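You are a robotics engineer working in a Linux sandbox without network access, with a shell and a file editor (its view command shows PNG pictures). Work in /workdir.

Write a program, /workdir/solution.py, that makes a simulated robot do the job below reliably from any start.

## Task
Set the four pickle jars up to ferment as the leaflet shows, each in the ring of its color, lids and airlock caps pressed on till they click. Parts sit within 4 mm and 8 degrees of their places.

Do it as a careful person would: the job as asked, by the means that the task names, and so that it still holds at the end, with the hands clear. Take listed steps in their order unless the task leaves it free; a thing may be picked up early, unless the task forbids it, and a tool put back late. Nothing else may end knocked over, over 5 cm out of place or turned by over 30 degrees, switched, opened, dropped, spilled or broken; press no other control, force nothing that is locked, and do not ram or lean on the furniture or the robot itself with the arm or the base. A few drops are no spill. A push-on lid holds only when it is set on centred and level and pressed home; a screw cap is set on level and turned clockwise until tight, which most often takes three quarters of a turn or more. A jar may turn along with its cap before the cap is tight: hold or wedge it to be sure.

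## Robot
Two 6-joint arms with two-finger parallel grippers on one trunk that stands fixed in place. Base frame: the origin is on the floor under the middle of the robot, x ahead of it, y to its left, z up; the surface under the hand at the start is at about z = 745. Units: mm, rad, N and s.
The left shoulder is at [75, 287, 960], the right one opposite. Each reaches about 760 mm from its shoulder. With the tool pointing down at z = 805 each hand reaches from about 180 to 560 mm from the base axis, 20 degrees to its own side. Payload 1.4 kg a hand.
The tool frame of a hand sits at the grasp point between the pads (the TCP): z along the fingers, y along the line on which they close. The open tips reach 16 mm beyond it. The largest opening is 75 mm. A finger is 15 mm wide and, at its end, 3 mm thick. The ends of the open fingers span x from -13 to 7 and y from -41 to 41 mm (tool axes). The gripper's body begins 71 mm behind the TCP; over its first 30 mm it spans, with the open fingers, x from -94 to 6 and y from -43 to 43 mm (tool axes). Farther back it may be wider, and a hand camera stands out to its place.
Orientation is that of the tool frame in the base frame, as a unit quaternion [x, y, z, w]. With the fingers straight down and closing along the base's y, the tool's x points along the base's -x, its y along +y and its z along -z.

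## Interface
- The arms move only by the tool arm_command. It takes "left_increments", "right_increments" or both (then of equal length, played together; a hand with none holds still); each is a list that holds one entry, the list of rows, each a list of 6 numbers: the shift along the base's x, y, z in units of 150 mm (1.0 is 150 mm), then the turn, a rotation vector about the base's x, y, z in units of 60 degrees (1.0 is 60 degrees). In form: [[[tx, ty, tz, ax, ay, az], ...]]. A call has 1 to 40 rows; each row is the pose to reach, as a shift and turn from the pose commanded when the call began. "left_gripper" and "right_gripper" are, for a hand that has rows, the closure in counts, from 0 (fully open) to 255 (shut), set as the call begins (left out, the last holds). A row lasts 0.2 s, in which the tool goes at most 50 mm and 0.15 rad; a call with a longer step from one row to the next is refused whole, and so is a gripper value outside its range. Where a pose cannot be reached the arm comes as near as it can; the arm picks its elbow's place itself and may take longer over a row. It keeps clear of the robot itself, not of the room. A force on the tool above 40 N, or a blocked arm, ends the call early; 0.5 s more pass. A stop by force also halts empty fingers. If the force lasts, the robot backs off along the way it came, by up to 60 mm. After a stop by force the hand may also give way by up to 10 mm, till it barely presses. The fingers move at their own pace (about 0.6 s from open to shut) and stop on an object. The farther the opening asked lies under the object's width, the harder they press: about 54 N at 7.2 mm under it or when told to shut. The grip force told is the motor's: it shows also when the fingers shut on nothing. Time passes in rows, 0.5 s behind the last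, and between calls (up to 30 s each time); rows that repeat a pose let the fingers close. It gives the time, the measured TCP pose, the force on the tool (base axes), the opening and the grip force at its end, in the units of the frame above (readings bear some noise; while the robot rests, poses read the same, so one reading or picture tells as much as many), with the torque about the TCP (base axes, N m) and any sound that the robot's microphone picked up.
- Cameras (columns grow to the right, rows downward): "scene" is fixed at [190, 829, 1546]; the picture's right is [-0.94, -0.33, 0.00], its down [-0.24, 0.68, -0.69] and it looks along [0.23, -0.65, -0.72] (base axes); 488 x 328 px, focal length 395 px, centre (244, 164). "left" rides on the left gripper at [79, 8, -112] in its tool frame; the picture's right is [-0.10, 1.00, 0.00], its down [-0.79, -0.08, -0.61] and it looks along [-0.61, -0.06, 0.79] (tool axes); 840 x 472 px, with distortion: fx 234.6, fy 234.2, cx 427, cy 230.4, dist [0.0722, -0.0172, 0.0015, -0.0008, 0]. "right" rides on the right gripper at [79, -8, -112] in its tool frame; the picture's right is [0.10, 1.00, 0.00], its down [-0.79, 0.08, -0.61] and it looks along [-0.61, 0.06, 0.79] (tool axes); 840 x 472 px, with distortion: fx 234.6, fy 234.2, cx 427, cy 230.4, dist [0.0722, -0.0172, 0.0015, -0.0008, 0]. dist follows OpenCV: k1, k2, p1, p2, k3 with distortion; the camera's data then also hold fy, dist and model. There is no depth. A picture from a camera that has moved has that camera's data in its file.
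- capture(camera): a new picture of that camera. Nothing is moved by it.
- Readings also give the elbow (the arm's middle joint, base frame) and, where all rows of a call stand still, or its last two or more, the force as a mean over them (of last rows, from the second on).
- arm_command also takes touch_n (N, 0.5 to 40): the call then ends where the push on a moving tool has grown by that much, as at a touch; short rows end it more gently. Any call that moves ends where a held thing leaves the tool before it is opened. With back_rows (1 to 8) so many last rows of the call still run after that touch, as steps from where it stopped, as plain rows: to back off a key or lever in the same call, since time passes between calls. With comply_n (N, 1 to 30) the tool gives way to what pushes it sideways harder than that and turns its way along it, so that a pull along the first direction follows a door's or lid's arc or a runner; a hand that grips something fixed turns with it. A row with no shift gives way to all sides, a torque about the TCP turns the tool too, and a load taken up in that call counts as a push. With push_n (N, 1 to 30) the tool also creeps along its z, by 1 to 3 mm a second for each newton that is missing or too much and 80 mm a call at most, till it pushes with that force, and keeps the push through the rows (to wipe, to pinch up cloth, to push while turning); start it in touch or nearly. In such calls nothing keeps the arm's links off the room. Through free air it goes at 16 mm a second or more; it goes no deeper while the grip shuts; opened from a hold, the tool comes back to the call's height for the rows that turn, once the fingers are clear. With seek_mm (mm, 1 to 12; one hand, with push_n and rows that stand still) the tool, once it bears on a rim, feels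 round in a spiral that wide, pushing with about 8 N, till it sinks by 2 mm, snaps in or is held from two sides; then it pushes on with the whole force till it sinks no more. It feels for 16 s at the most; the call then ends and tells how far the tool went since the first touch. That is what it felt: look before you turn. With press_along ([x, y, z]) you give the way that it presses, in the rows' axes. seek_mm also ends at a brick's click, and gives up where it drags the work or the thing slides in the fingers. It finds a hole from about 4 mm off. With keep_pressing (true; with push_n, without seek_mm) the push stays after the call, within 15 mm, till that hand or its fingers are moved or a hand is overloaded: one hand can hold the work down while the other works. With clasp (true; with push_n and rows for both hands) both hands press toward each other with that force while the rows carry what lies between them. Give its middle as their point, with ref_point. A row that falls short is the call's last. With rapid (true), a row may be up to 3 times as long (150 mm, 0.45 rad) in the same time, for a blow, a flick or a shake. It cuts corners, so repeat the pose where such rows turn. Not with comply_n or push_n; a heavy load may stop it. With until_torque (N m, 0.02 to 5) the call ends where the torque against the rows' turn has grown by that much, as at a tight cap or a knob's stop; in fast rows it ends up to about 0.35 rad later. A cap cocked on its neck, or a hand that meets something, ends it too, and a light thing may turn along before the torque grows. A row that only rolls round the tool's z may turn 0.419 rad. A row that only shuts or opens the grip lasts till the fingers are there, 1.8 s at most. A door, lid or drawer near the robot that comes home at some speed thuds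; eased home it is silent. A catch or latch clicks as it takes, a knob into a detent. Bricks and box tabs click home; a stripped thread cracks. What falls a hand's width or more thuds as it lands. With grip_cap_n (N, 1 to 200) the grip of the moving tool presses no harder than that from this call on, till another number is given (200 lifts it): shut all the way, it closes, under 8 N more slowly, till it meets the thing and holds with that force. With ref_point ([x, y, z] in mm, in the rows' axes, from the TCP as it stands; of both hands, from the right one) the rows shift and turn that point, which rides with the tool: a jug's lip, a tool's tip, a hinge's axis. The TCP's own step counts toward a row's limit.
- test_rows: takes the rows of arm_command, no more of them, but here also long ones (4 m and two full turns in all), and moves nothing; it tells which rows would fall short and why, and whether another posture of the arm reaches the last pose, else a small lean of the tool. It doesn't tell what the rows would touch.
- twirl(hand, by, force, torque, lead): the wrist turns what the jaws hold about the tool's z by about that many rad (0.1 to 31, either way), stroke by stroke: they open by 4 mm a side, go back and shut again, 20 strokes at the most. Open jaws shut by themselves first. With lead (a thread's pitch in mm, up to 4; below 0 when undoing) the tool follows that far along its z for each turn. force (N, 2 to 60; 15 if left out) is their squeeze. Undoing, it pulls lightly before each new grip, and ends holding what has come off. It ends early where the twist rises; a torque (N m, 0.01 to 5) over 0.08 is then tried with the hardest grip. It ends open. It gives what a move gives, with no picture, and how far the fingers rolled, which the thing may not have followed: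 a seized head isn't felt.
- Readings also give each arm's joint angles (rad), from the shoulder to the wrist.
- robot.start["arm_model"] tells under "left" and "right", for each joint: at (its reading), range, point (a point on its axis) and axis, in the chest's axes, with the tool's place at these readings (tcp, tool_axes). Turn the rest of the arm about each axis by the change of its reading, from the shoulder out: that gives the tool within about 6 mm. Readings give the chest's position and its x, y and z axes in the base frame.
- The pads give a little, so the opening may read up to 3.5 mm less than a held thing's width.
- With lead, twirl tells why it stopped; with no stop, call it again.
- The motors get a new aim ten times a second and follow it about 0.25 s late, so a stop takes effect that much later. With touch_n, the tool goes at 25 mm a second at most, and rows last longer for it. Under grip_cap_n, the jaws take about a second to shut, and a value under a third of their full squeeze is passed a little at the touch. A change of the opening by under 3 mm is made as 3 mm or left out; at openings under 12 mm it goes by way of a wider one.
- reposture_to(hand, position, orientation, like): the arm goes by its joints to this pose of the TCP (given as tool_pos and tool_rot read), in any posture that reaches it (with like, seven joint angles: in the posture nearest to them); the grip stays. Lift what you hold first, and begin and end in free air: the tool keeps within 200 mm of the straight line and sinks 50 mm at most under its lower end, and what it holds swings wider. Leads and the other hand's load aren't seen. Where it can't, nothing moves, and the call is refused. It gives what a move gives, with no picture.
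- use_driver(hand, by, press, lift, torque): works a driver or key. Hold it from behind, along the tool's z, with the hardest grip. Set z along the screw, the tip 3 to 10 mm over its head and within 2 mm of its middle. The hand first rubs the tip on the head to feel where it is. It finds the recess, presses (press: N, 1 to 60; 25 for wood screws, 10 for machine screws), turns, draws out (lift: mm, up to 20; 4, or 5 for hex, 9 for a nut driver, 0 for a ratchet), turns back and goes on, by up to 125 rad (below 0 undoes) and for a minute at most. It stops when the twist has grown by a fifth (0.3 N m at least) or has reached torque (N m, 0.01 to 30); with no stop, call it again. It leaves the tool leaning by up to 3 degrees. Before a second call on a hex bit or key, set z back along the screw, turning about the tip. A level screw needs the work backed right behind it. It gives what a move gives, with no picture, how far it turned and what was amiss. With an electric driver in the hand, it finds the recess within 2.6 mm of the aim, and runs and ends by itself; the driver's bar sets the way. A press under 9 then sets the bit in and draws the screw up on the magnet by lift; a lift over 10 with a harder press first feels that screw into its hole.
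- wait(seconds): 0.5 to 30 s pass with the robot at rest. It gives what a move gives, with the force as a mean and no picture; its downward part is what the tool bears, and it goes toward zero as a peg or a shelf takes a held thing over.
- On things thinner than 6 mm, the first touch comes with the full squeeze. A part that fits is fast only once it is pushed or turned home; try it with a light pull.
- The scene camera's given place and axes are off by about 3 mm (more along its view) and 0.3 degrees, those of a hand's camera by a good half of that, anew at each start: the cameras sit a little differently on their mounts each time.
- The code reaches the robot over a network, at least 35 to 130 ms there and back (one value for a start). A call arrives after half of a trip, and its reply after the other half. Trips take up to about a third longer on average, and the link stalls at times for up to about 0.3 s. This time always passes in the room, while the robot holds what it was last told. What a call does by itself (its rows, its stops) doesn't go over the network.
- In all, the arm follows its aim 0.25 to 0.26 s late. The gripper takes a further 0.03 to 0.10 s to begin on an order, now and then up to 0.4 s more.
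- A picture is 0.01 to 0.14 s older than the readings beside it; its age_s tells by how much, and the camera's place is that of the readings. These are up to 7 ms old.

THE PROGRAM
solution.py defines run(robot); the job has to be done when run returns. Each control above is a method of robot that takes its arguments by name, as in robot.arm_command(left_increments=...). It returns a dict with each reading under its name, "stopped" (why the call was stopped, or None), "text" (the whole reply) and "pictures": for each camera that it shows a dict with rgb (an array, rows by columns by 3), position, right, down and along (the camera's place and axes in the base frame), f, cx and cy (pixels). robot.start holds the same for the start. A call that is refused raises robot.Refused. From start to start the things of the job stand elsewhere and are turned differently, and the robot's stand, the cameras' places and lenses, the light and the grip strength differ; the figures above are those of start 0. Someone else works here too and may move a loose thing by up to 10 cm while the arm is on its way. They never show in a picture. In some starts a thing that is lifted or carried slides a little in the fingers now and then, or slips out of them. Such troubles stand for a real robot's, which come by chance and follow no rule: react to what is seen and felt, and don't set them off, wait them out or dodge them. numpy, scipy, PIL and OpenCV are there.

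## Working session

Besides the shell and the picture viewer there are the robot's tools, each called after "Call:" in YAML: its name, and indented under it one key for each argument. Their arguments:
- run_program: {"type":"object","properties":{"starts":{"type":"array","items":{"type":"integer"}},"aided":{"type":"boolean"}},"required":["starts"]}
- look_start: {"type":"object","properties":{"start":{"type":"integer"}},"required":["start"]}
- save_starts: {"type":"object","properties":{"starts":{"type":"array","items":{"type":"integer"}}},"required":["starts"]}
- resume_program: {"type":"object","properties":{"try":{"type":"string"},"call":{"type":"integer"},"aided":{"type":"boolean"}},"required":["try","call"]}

Start 0 reads:
time_s: 0.0
left_tool_pos: [250.9, 102.2, 1020.1]
left_tool_rot: [0.006, 1.0, -0.006, -0.003]
left_ft_force: [0.4, -0.2, -0.4]
left_wrist_torque: [0.01, 0.02, -0.01]
left_grip_width: 74.9
left_finger_force: 0.1
left_joint angles: [0.695, 0.143, 0.0, 1.513, 1.484, 1.557, 0.682]
left_elbow: [103.8, 263.0, 1220.9]
right_tool_pos: [302.6, -138.7, 967.0]
right_tool_rot: [-0.008, 1.0, 0.001, 0.002]
right_ft_force: [0.0, 0.1, 0.3]
right_wrist_torque: [0.01, -0.04, 0.02]
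right_grip_width: 74.9
right_finger_force: 0.0
right_joint angles: [0.513, 0.215, 0.0, 1.637, 1.285, 1.571, 0.497]
right_elbow: [126.0, -261.9, 1218.2]
chest position: [-0.1, 0.0, 960.1]
chest axes: [[1.0, -0.0002, 0.0], [0.0002, 1.0, 0.0], [0.0, 0.0, 1.0]]
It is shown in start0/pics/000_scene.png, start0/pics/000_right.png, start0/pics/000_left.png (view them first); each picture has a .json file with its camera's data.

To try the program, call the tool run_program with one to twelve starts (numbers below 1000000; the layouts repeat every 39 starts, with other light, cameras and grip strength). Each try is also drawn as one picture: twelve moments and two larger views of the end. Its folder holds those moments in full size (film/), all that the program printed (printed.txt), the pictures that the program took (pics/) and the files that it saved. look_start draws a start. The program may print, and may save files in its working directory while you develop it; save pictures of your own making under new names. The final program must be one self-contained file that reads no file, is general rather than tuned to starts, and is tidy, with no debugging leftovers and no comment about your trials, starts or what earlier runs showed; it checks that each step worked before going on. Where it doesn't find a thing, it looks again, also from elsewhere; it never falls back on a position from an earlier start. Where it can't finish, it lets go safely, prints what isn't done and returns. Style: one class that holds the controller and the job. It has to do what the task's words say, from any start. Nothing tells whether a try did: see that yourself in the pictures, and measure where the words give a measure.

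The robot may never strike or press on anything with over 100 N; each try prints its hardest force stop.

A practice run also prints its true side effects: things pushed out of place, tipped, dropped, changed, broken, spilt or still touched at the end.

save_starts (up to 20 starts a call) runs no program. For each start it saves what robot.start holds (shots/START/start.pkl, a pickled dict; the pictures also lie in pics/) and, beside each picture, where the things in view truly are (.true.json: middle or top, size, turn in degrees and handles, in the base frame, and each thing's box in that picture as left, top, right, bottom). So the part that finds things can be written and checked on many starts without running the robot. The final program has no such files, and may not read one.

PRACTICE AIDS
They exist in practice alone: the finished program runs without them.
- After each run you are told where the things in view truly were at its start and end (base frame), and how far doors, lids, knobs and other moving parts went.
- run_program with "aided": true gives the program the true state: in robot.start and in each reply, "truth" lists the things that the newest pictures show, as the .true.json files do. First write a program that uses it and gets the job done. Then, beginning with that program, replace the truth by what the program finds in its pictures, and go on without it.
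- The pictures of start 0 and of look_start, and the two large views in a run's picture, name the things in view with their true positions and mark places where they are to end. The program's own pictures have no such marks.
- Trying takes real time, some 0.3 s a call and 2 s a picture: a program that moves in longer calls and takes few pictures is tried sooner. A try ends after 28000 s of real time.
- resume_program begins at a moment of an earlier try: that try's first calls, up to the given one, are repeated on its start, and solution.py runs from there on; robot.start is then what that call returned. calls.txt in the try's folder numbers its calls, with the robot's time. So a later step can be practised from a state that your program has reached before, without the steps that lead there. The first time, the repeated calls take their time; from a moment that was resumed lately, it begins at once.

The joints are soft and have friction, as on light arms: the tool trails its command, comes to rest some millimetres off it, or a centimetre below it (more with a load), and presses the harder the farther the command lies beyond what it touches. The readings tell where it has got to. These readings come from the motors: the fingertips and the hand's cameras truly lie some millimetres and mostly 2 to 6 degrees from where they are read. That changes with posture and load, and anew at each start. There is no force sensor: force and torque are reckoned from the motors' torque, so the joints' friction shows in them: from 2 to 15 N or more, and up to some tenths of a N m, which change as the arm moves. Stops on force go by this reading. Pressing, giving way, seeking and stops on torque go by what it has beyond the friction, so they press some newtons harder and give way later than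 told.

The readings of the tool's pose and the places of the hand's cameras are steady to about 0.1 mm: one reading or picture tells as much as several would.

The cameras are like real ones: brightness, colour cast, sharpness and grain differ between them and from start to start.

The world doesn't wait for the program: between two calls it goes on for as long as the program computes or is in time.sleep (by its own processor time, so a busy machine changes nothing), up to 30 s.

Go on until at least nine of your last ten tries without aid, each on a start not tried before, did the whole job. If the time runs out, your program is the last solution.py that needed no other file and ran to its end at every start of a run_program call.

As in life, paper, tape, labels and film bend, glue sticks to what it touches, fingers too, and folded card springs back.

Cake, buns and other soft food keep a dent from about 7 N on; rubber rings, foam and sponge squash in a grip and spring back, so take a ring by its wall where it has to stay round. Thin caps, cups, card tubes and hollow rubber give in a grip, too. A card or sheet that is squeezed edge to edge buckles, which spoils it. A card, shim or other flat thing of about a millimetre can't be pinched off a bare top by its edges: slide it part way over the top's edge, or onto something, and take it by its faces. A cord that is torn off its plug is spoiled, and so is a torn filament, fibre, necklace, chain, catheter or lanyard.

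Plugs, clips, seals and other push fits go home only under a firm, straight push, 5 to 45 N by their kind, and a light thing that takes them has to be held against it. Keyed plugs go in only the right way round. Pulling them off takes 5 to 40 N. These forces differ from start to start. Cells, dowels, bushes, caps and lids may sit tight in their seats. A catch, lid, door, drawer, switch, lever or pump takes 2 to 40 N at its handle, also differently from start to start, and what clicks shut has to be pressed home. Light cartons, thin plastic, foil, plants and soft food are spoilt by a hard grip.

```bash
cd /workdir; ls -laR . | head -50; cat start0/pics/*.json; nproc; free -g; python3 -c "import cv2, scipy, numpy; print(cv2.__version__, scipy.__version__, numpy.__version__)"; pip list 2>/dev/null
```

```text
.:
total 16
drwxr-xr-x  4 agent agent 4096 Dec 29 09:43 .
drwxr-xr-x 22 root  root  4096 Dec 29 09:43 ..
drwxr-xr-x  2 agent agent 4096 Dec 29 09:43 pics
drwxr-xr-x  3 agent agent 4096 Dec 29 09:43 start0

./pics:
total 8
drwxr-xr-x 2 agent agent 4096 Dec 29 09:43 .
drwxr-xr-x 4 agent agent 4096 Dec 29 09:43 ..

./start0:
total 12
drwxr-xr-x 3 agent agent 4096 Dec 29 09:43 .
drwxr-xr-x 4 agent agent 4096 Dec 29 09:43 ..
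drwxr-xr-x 2 agent agent 4096 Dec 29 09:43 pics

./start0/pics:
total 1376
drwxr-xr-x 2 agent agent   4096 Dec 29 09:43 .
drwxr-xr-x 3 agent agent   4096 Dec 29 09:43 ..
-rw-r--r-- 1 agent agent    277 Jan  1  1970 000_left.json
-rw-r--r-- 1 agent agent 531801 Jan  1  1970 000_left.png
-rw-r--r-- 1 agent agent    276 Jan  1  1970 000_right.json
-rw-r--r-- 1 agent agent 543006 Jan  1  1970 000_right.png
-rw-r--r-- 1 agent agent    195 Jan  1  1970 000_scene.json
-rw-r--r-- 1 agent agent 310858 Jan  1  1970 000_scene.png
{"position": [173.5, 112.5, 1132.4], "right": [0.1106, 0.9938, -0.0129], "down": [0.7913, -0.0802, 0.6062], "along": [0.6014, -0.0772, -0.7952], "f": 234.6, "cx": 427.0, "cy": 230.4, "fy": 234.2, "dist": [0.0722, -0.0172, 0.0015, -0.0008, 0], "model": "radial", "age_s": 0.046}{"position": [222.9, -149.0, 1080.7], "right": [-0.1126, 0.9936, 0.0023], "down": [0.7847, 0.0876, 0.6137], "along": [0.6095, 0.0709, -0.7896], "f": 234.6, "cx": 427.0, "cy": 230.4, "fy": 234.2, "dist": [0.0722, -0.0172, 0.0015, -0.0008, 0], "model": "radial", "age_s": 0.047}{"position": [190.0, 829.0, 1546.0], "right": [-0.9442, -0.3295, 0.0], "down": [-0.2379, 0.6817, -0.6919], "along": [0.228, -0.6532, -0.722], "f": 394.8, "cx": 244.0, "cy": 164.0, "age_s": 0.035}2
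               total        used        free      shared  buff/cache   available
Mem:               3           0           3           0           0           3
Swap:              0           0           0
4.12.0 1.16.1 2.3.5
```

View /workdir/start0/pics/000_scene.png

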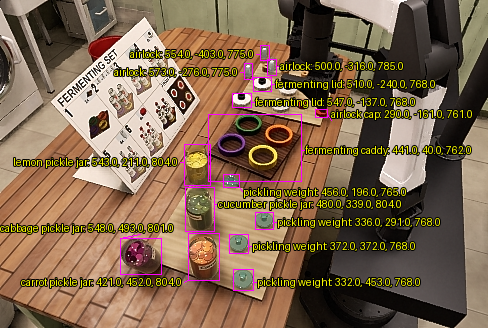

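View /workdir/start0/pics/000_right.png

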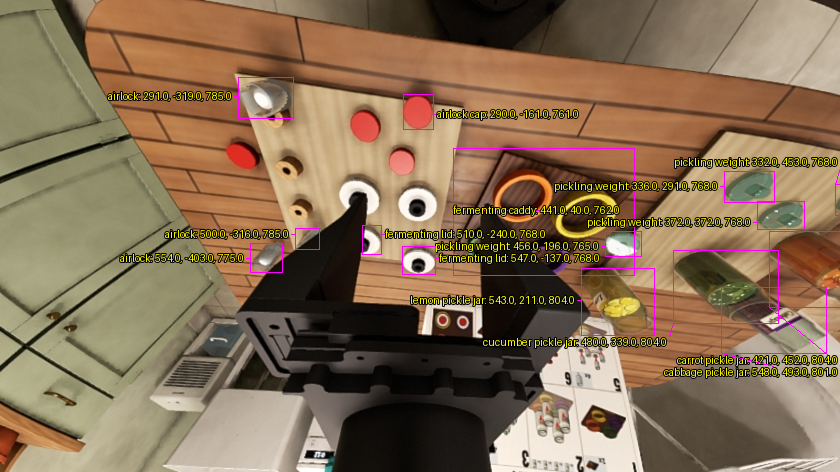

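View /workdir/start0/pics/000_left.png

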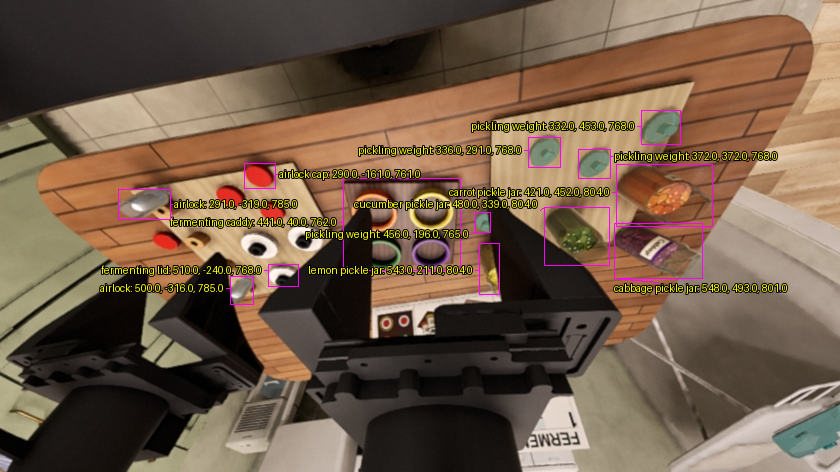

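Call:
save_starts:
  starts: [0,1,2,3,4,5,6,7,8,9,10,11,12,13,14,15,16,17,18,19]

```text
shots/0: start.pkl, pics/000_scene.true.json, pics/000_right.true.json, pics/000_left.true.json
shots/1: start.pkl, pics/000_scene.true.json, pics/000_right.true.json, pics/000_left.true.json
shots/2: start.pkl, pics/000_scene.true.json, pics/000_right.true.json, pics/000_left.true.json
shots/3: start.pkl, pics/000_scene.true.json, pics/000_right.true.json, pics/000_left.true.json
shots/4: start.pkl, pics/000_scene.true.json, pics/000_right.true.json, pics/000_left.true.json
shots/5: start.pkl, pics/000_scene.true.json, pics/000_right.true.json, pics/000_left.true.json
shots/6: start.pkl, pics/000_scene.true.json, pics/000_right.true.json, pics/000_left.true.json
shots/7: start.pkl, pics/000_scene.true.json, pics/000_right.true.json, pics/000_left.true.json
shots/8: start.pkl, pics/000_scene.true.json, pics/000_right.true.json, pics/000_left.true.json
shots/9: start.pkl, pics/000_scene.true.json, pics/000_right.true.json, pics/000_left.true.json
shots/10: start.pkl, pics/000_scene.true.json, pics/000_right.true.json, pics/000_left.true.json
shots/11: start.pkl, pics/000_scene.true.json, pics/000_right.true.json, pics/000_left.true.json
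shots/12: start.pkl, pics/000_scene.true.json, pics/000_right.true.json, pics/000_left.true.json
shots/13: start.pkl, pics/000_scene.true.json, pics/000_right.true.json, pics/000_left.true.json
shots/14: start.pkl, pics/000_scene.true.json, pics/000_right.true.json, pics/000_left.true.json
shots/15: start.pkl, pics/000_scene.true.json, pics/000_right.true.json, pics/000_left.true.json
shots/16: start.pkl, pics/000_scene.true.json, pics/000_right.true.json, pics/000_left.true.json
shots/17: start.pkl, pics/000_scene.true.json, pics/000_right.true.json, pics/000_left.true.json
shots/18: start.pkl, pics/000_scene.true.json, pics/000_right.true.json, pics/000_left.true.json
shots/19: start.pkl, pics/000_scene.true.json, pics/000_right.true.json, pics/000_left.true.json
```

Call:
look_start:
  start: 1

```text
time_s: 0.0
left_tool_pos: [270.0, 41.9, 967.9]
left_tool_rot: [0.008, 1.0, 0.0, 0.007]
left_ft_force: [0.1, 0.1, 0.6]
left_wrist_torque: [0.01, -0.03, -0.01]
left_grip_width: 74.9
left_finger_force: 0.1
left_joint angles: [0.799, 0.34, 0.0, 1.471, 1.321, 1.581, 0.784]
left_elbow: [134.9, 223.1, 1209.0]
right_tool_pos: [310.2, -243.2, 1012.0]
right_tool_rot: [-0.004, 1.0, 0.007, 0.0]
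right_ft_force: [-0.8, -0.5, -0.9]
right_wrist_torque: [0.03, 0.02, 0.01]
right_grip_width: 74.9
right_finger_force: 0.2
right_joint angles: [0.185, 0.108, 0.0, 1.585, 1.447, 1.557, 0.176]
right_elbow: [107.0, -290.9, 1222.0]
chest position: [-0.2, 0.0, 960.0]
chest axes: [[1.0, -0.0002, 0.0], [0.0002, 1.0, 0.0], [0.0, 0.0, 1.0]]
pictures: runs/002_start1/pics/000_scene.png, runs/002_start1/pics/000_right.png, runs/002_start1/pics/000_left.png
```

```bash
cd /workdir; ls -R shots/0; for c in scene left right; do echo $c; cat shots/0/pics/000_$c.true.json; echo; done; python3 -c "
import pickle
d=pickle.load(open('shots/0/start.pkl','rb'))
for k,v in d.items():
    if k=='pictures':
        for c,p in v.items(): print(c,{a:(b if a!='rgb' else b.shape) for a,b in p.items()})
    else: print(k,repr(v))
"
```

```text
shots/0:
pics
start.pkl

shots/0/pics:
000_left.json
000_left.png
000_left.true.json
000_right.json
000_right.png
000_right.true.json
000_scene.json
000_scene.png
000_scene.true.json
scene
{"time_s": 0.0, "things": [{"name": "fermenting caddy", "centre": [441.0, 40.0, 762.0], "size": [200.0, 200.0, 35.0], "yaw": 170.0, "tilt": 0, "foot_top_z": [745.0, 780.0], "box": [208, 114, 301, 181]}, {"name": "cucumber pickle jar", "centre": [480.0, 339.0, 804.0], "size": [60.0, 60.0, 98.0], "yaw": 169.0, "tilt": 0, "foot_top_z": [755.0, 853.0], "box": [185, 187, 214, 231]}, {"name": "pickling weight", "centre": [372.0, 372.0, 768.0], "size": [44.0, 44.0, 26.0], "yaw": -178.0, "tilt": 0, "foot_top_z": [755.0, 781.0], "box": [229, 234, 248, 253]}, {"name": "airlock", "centre": [573.0, -276.0, 775.0], "size": [30.0, 30.0, 60.0], "yaw": -103.0, "tilt": 0, "foot_top_z": [745.0, 805.0], "box": [244, 63, 252, 79]}, {"name": "carrot pickle jar", "centre": [421.0, 452.0, 804.0],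 "size": [60.0, 60.0, 98.0], "yaw": -129.0, "tilt": 0, "foot_top_z": [755.0, 853.0], "box": [188, 233, 219, 280]}, {"name": "pickling weight", "centre": [456.0, 196.0, 765.0], "size": [44.0, 44.0, 26.0], "yaw": -3.0, "tilt": 23, "foot_top_z": [744.0, 785.0], "box": [223, 174, 239, 187]}, {"name": "airlock", "centre": [554.0, -403.0, 775.0], "size": [30.0, 30.0, 60.0], "yaw": 43.0, "tilt": 0, "foot_top_z": [745.0, 805.0], "box": [260, 45, 269, 60]}, {"name": "cabbage pickle jar", "centre": [548.0, 493.0, 801.0], "size": [60.0, 60.0, 98.0], "yaw": -43.0, "tilt": 20, "foot_top_z": [740.0, 861.0], "box": [120, 238, 161, 274]}, {"name": "pickling weight", "centre": [332.0, 453.0, 768.0], "size": [44.0, 44.0, 26.0], "yaw": 34.0, "tilt": 0, "foot_top_z": [755.0, 781.0], "box": [233, 269, 253, 290]}, {"name": "airlock", "centre": [500.0, -316.0, 785.0], "size": [30.0, 30.0, 60.0], "yaw": -11.0, "tilt": 0, "foot_top_z": [755.0, 815.0], "box": [267, 59, 276, 75]}, {"name": "lemon pickle jar", "centre": [543.0, 211.0, 804.0], "size": [60.0, 60.0, 98.0], "yaw": 19.0, "tilt": 0, "foot_top_z": [755.0, 853.0], "box": [184, 144, 210, 185]}, {"name": "pickling weight", "centre": [336.0, 291.0, 768.0], "size": [44.0, 44.0, 26.0], "yaw": 117.0, "tilt": 0, "foot_top_z": [755.0, 781.0], "box": [255, 212, 273, 229]}, {"name": "airlock", "centre": [291.0, -319.0, 785.0], "size": [30.0, 30.0, 60.0], "yaw": -146.0, "tilt": 0, "foot_top_z": [755.0, 815.0]}, {"name": "fermenting lid", "centre": [547.0, -137.0, 768.0], "size": [60.0, 60.0, 26.0], "yaw": 176.0, "tilt": 0, "foot_top_z": [755.0, 781.0], "box": [232, 93, 251, 107]}, {"name": "airlock cap", "centre": [290.0, -161.0, 761.0], "size": [36.0, 36.0, 12.0], "yaw": -120.0, "tilt": 0, "foot_top_z": [755.0, 767.0], "box": [315, 109, 327, 117]},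 {"name": "fermenting lid", "centre": [510.0, -240.0, 768.0], "size": [60.0, 60.0, 26.0], "yaw": -90.0, "tilt": 0, "foot_top_z": [755.0, 781.0], "box": [253, 77, 271, 91]}]}
left
{"time_s": 0.0, "things": [{"name": "fermenting caddy", "centre": [441.0, 40.0, 762.0], "size": [200.0, 200.0, 35.0], "yaw": 170.0, "tilt": 0, "foot_top_z": [745.0, 780.0], "box": [343, 178, 460, 270]}, {"name": "cucumber pickle jar", "centre": [480.0, 339.0, 804.0], "size": [60.0, 60.0, 98.0], "yaw": 169.0, "tilt": 0, "foot_top_z": [755.0, 853.0], "box": [544, 207, 609, 265]}, {"name": "pickling weight", "centre": [372.0, 372.0, 768.0], "size": [44.0, 44.0, 26.0], "yaw": -178.0, "tilt": 0, "foot_top_z": [755.0, 781.0], "box": [578, 149, 610, 178]}, {"name": "airlock", "centre": [573.0, -276.0, 775.0], "size": [30.0, 30.0, 60.0], "yaw": -103.0, "tilt": 0, "foot_top_z": [745.0, 805.0]}, {"name": "carrot pickle jar", "centre": [421.0, 452.0, 804.0], "size": [60.0, 60.0, 98.0], "yaw": -129.0, "tilt": 0, "foot_top_z": [755.0, 853.0], "box": [616, 164, 712, 226]}, {"name": "pickling weight", "centre": [456.0, 196.0, 765.0], "size": [44.0, 44.0, 26.0], "yaw": -3.0, "tilt": 23, "foot_top_z": [744.0, 785.0], "box": [475, 212, 490, 232]}, {"name": "airlock", "centre": [554.0, -403.0, 775.0], "size": [30.0, 30.0, 60.0], "yaw": 43.0, "tilt": 0, "foot_top_z": [745.0, 805.0]}, {"name": "cabbage pickle jar", "centre": [548.0, 493.0, 801.0], "size": [60.0, 60.0, 98.0], "yaw": -43.0, "tilt": 20, "foot_top_z": [740.0, 861.0], "box": [614, 223, 702, 278]}, {"name": "pickling weight", "centre": [332.0, 453.0, 768.0], "size": [44.0, 44.0, 26.0], "yaw": 34.0, "tilt": 0, "foot_top_z": [755.0, 781.0], "box": [641, 110, 680, 144]}, {"name": "airlock", "centre": [500.0, -316.0, 785.0], "size": [30.0, 30.0, 60.0], "yaw":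 -11.0, "tilt": 0, "foot_top_z": [755.0, 815.0], "box": [230, 276, 253, 304]}, {"name": "lemon pickle jar", "centre": [543.0, 211.0, 804.0], "size": [60.0, 60.0, 98.0], "yaw": 19.0, "tilt": 0, "foot_top_z": [755.0, 853.0], "box": [479, 243, 499, 294]}, {"name": "pickling weight", "centre": [336.0, 291.0, 768.0], "size": [44.0, 44.0, 26.0], "yaw": 117.0, "tilt": 0, "foot_top_z": [755.0, 781.0], "box": [528, 137, 560, 167]}, {"name": "airlock", "centre": [291.0, -319.0, 785.0], "size": [30.0, 30.0, 60.0], "yaw": -146.0, "tilt": 0, "foot_top_z": [755.0, 815.0], "box": [118, 189, 170, 219]}, {"name": "fermenting lid", "centre": [547.0, -137.0, 768.0], "size": [60.0, 60.0, 26.0], "yaw": 176.0, "tilt": 0, "foot_top_z": [755.0, 781.0]}, {"name": "airlock cap", "centre": [290.0, -161.0, 761.0], "size": [36.0, 36.0, 12.0], "yaw": -120.0, "tilt": 0, "foot_top_z": [755.0, 767.0], "box": [244, 163, 275, 188]}, {"name": "fermenting lid", "centre": [510.0, -240.0, 768.0], "size": [60.0, 60.0, 26.0], "yaw": -90.0, "tilt": 0, "foot_top_z": [755.0, 781.0], "box": [268, 264, 298, 286]}]}
right
{"time_s": 0.0, "things": [{"name": "fermenting caddy", "centre": [441.0, 40.0, 762.0], "size": [200.0, 200.0, 35.0], "yaw": 170.0, "tilt": 0, "foot_top_z": [745.0, 780.0], "box": [453, 148, 634, 275]}, {"name": "cucumber pickle jar", "centre": [480.0, 339.0, 804.0], "size": [60.0, 60.0, 98.0], "yaw": 169.0, "tilt": 0, "foot_top_z": [755.0, 853.0], "box": [673, 250, 778, 323]}, {"name": "pickling weight", "centre": [372.0, 372.0, 768.0], "size": [44.0, 44.0, 26.0], "yaw": -178.0, "tilt": 0, "foot_top_z": [755.0, 781.0], "box": [757, 201, 804, 229]}, {"name": "airlock", "centre": [573.0, -276.0, 775.0], "size": [30.0, 30.0, 60.0], "yaw": -103.0, "tilt": 0, "foot_top_z": [745.0, 805.0]}, {"name": "carrot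 pickle jar", "centre": [421.0, 452.0, 804.0], "size": [60.0, 60.0, 98.0], "yaw": -129.0, "tilt": 0, "foot_top_z": [755.0, 853.0], "box": [769, 231, 885, 307]}, {"name": "pickling weight", "centre": [456.0, 196.0, 765.0], "size": [44.0, 44.0, 26.0], "yaw": -3.0, "tilt": 23, "foot_top_z": [744.0, 785.0], "box": [605, 231, 641, 256]}, {"name": "airlock", "centre": [554.0, -403.0, 775.0], "size": [30.0, 30.0, 60.0], "yaw": 43.0, "tilt": 0, "foot_top_z": [745.0, 805.0], "box": [250, 243, 282, 272]}, {"name": "cabbage pickle jar", "centre": [548.0, 493.0, 801.0], "size": [60.0, 60.0, 98.0], "yaw": -43.0, "tilt": 20, "foot_top_z": [740.0, 861.0], "box": [721, 287, 826, 353]}, {"name": "pickling weight", "centre": [332.0, 453.0, 768.0], "size": [44.0, 44.0, 26.0], "yaw": 34.0, "tilt": 0, "foot_top_z": [755.0, 781.0], "box": [835, 184, 879, 215]}, {"name": "airlock", "centre": [500.0, -316.0, 785.0], "size": [30.0, 30.0, 60.0], "yaw": -11.0, "tilt": 0, "foot_top_z": [755.0, 815.0], "box": [295, 228, 319, 249]}, {"name": "lemon pickle jar", "centre": [543.0, 211.0, 804.0], "size": [60.0, 60.0, 98.0], "yaw": 19.0, "tilt": 0, "foot_top_z": [755.0, 853.0], "box": [581, 268, 654, 335]}, {"name": "pickling weight", "centre": [336.0, 291.0, 768.0], "size": [44.0, 44.0, 26.0], "yaw": 117.0, "tilt": 0, "foot_top_z": [755.0, 781.0], "box": [724, 171, 774, 202]}, {"name": "airlock", "centre": [291.0, -319.0, 785.0], "size": [30.0, 30.0, 60.0], "yaw": -146.0, "tilt": 0, "foot_top_z": [755.0, 815.0], "box": [238, 77, 293, 118]}, {"name": "fermenting lid", "centre": [547.0, -137.0, 768.0], "size": [60.0, 60.0, 26.0], "yaw": 176.0, "tilt": 0, "foot_top_z": [755.0, 781.0], "box": [402, 246, 435, 274]}, {"name": "airlock cap", "centre": [290.0, -161.0, 761.0], "size": [36.0, 36.0, 12.0], "yaw":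 -120.0, "tilt": 0, "foot_top_z": [755.0, 767.0], "box": [403, 94, 433, 129]}, {"name": "fermenting lid", "centre": [510.0, -240.0, 768.0], "size": [60.0, 60.0, 26.0], "yaw": -90.0, "tilt": 0, "foot_top_z": [755.0, 781.0], "box": [362, 225, 381, 254]}]}
stopped None
text 'time_s: 0.0\nleft_tool_pos: [250.9, 102.2, 1020.1]\nleft_tool_rot: [0.006, 1.0, -0.006, -0.003]\nleft_ft_force: [0.4, -0.2, -0.4]\nleft_wrist_torque: [0.01, 0.02, -0.01]\nleft_grip_width: 74.9\nleft_finger_force: 0.1\nleft_joint angles: [0.695, 0.143, 0.0, 1.513, 1.484, 1.557, 0.682]\nleft_elbow: [103.8, 263.0, 1220.9]\nright_tool_pos: [302.6, -138.7, 967.0]\nright_tool_rot: [-0.008, 1.0, 0.001, 0.002]\nright_ft_force: [0.0, 0.1, 0.3]\nright_wrist_torque: [0.01, -0.04, 0.02]\nright_grip_width: 74.9\nright_finger_force: 0.0\nright_joint angles: [0.513, 0.215, 0.0, 1.637, 1.285, 1.571, 0.497]\nright_elbow: [126.0, -261.9, 1218.2]\nchest position: [-0.1, 0.0, 960.1]\nchest axes: [[1.0, -0.0002, 0.0], [0.0002, 1.0, 0.0], [0.0, 0.0, 1.0]]'
time_s 0.0
left_tool_pos [250.9, 102.2, 1020.1]
left_tool_rot [0.006, 1.0, -0.006, -0.003]
left_ft_force [0.4, -0.2, -0.4]
left_wrist_torque [0.01, 0.02, -0.01]
left_grip_width 74.9
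left_finger_force 0.1
left_joint angles [0.695, 0.143, 0.0, 1.513, 1.484, 1.557, 0.682]
left_elbow [103.8, 263.0, 1220.9]
right_tool_pos [302.6, -138.7, 967.0]
right_tool_rot [-0.008, 1.0, 0.001, 0.002]
right_ft_force [0.0, 0.1, 0.3]
right_wrist_torque [0.01, -0.04, 0.02]
right_grip_width 74.9
right_finger_force 0.0
right_joint angles [0.513, 0.215, 0.0, 1.637, 1.285, 1.571, 0.497]
right_elbow [126.0, -261.9, 1218.2]
chest position [-0.1, 0.0, 960.1]
chest axes [[1.0, -0.0002, 0.0], [0.0002, 1.0, 0.0], [0.0, 0.0, 1.0]]
scene {'position': array([ 190.,  829., 1546.]), 'right': array([-0.9442, -0.3295,  0.    ]), 'down': array([-0.2379,  0.6817, -0.6919]), 'along': array([ 0.228 , -0.6532, -0.722 ]), 'f': 394.8, 'cx': 244.0, 'cy': 164.0, 'age_s': 0.035, 'rgb': (328, 488, 3)}
right {'position': array([ 222.9, -149. , 1080.7]), 'right': array([-0.1126,  0.9936,  0.0023]), 'down': array([0.7847, 0.0876, 0.6137]), 'along': array([ 0.6095,  0.0709, -0.7896]), 'f': 234.6, 'cx': 427.0, 'cy': 230.4, 'fy': 234.2, 'dist': array([ 0.0722, -0.0172,  0.0015, -0.0008,  0.    ]), 'model': 'radial', 'age_s': 0.047, 'rgb': (472, 840, 3)}
left {'position': array([ 173.5,  112.5, 1132.4]), 'right': array([ 0.1106,  0.9938, -0.0129]), 'down': array([ 0.7913, -0.0802,  0.6062]), 'along': array([ 0.6014, -0.0772, -0.7952]), 'f': 234.6, 'cx': 427.0, 'cy': 230.4, 'fy': 234.2, 'dist': array([ 0.0722, -0.0172,  0.0015, -0.0008,  0.    ]), 'model': 'radial', 'age_s': 0.046, 'rgb': (472, 840, 3)}
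arm_model {'left': {'at': [0.69377, 0.14364, 0.0, 1.51303, 1.48301, 1.55736, 0.6819], 'range': [[-2.58309, 3.01942], [-1.53589, 2.05949], [0.0, 0.0], [0.03491, 3.05433], [-1.53589, 1.53589], [0.03491, 3.10669], [-2.05949, 2.05949]], 'point': [[60.0, 300.0, -40.9], [75.4, 287.2, 0.0], [75.4, 287.2, 0.0], [104.4, 263.0, 261.3], [296.0, 103.6, 300.0], [326.5, 78.3, 226.1], [295.9, 103.2, 190.7]], 'axis': [[0.0, 0.0, -1.0], [0.6395, 0.7688, 0.0], [0.0, 0.0, 0.0], [0.6395, 0.7688, 0.0], [0.6395, 0.7688, 0.0], [0.7688, -0.6395, 0.0019], [0.0072, 0.0115, 0.9999]], 'slides': [False, False, False, False, False, False, False], 'tcp': [251.0, 102.2, 60.1], 'tool_axes': [[-0.9999, 0.012, 0.007], [0.012, 0.9999, -0.0116], [-0.0072, -0.0115, -0.9999]]}, 'right': {'at': [0.514, 0.2152, 0.0, 1.63729, 1.28509, 1.5701, 0.49759], 'range': [[-2.58309, 3.01942], [-1.53589, 2.05949], [0.0, 0.0], [0.03491, 3.05433], [-1.53589, 1.53589], [0.03491, 3.10669], [-2.05949, 2.05949]], 'point': [[60.0, -300.0, -40.9], [77.4, -290.1, 0.0], [77.4, -290.1, 0.0], [126.5, -262.4, 257.9], [346.0, -138.5, 247.4], [380.6, -119.0, 173.6], [346.4, -138.3, 138.1]], 'axis': [[0.0, 0.0, 1.0], [-0.4916, 0.8708, 0.0], [0.0, 0.0, 0.0], [-0.4916, 0.8708, 0.0], [-0.4916, 0.8708, 0.0], [-0.8708, -0.4916, -0.0041], [0.0033, 0.0026, -1.0]], 'slides': [False, False, False, False, False, False, False], 'tcp': [302.8, -138.7, 7.0], 'tool_axes': [[-0.9999, -0.0163, -0.0033], [-0.0163, 0.9999, 0.0025], [0.0033, 0.0026, -1.0]]}}
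```

Call:
save_starts:
  starts: [20,21,22,23,24,25,26,27,28,29,30,31,32,33,34,35,36,37,38]

```text
shots/20: start.pkl, pics/000_scene.true.json, pics/000_right.true.json, pics/000_left.true.json
shots/21: start.pkl, pics/000_scene.true.json, pics/000_right.true.json, pics/000_left.true.json
shots/22: start.pkl, pics/000_scene.true.json, pics/000_right.true.json, pics/000_left.true.json
shots/23: start.pkl, pics/000_scene.true.json, pics/000_right.true.json, pics/000_left.true.json
shots/24: start.pkl, pics/000_scene.true.json, pics/000_right.true.json, pics/000_left.true.json
shots/25: start.pkl, pics/000_scene.true.json, pics/000_right.true.json, pics/000_left.true.json
shots/26: start.pkl, pics/000_scene.true.json, pics/000_right.true.json, pics/000_left.true.json
shots/27: start.pkl, pics/000_scene.true.json, pics/000_right.true.json, pics/000_left.true.json
shots/28: start.pkl, pics/000_scene.true.json, pics/000_right.true.json, pics/000_left.true.json
shots/29: start.pkl, pics/000_scene.true.json, pics/000_right.true.json, pics/000_left.true.json
shots/30: start.pkl, pics/000_scene.true.json, pics/000_right.true.json, pics/000_left.true.json
shots/31: start.pkl, pics/000_scene.true.json, pics/000_right.true.json, pics/000_left.true.json
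shots/32: start.pkl, pics/000_scene.true.json, pics/000_right.true.json, pics/000_left.true.json
shots/33: start.pkl, pics/000_scene.true.json, pics/000_right.true.json, pics/000_left.true.json
shots/34: start.pkl, pics/000_scene.true.json, pics/000_right.true.json, pics/000_left.true.json
shots/35: start.pkl, pics/000_scene.true.json, pics/000_right.true.json, pics/000_left.true.json
shots/36: start.pkl, pics/000_scene.true.json, pics/000_right.true.json, pics/000_left.true.json
shots/37: start.pkl, pics/000_scene.true.json, pics/000_right.true.json, pics/000_left.true.json
shots/38: start.pkl, pics/000_scene.true.json, pics/000_right.true.json, pics/000_left.true.json
```

```bash
cd /workdir; mkdir -p v; python3 -c "
import pickle,cv2,numpy as np
ims=[pickle.load(open(f'shots/{i}/start.pkl','rb'))['pictures']['scene']['rgb'] for i in range(39)]
cv2.imwrite('v/s0.png',cv2.resize(ims[0][...,::-1],None,fx=3.5,fy=3.5,interpolation=cv2.INTER_CUBIC))
for k in range(3):
    L=ims[k*12:k*12+12]
    cv2.imwrite(f'v/m{k}.png',np.vstack([np.hstack(L[r*4:r*4+4]) for r in range(3)])[...,::-1])
"
```

```text
(no output)
```

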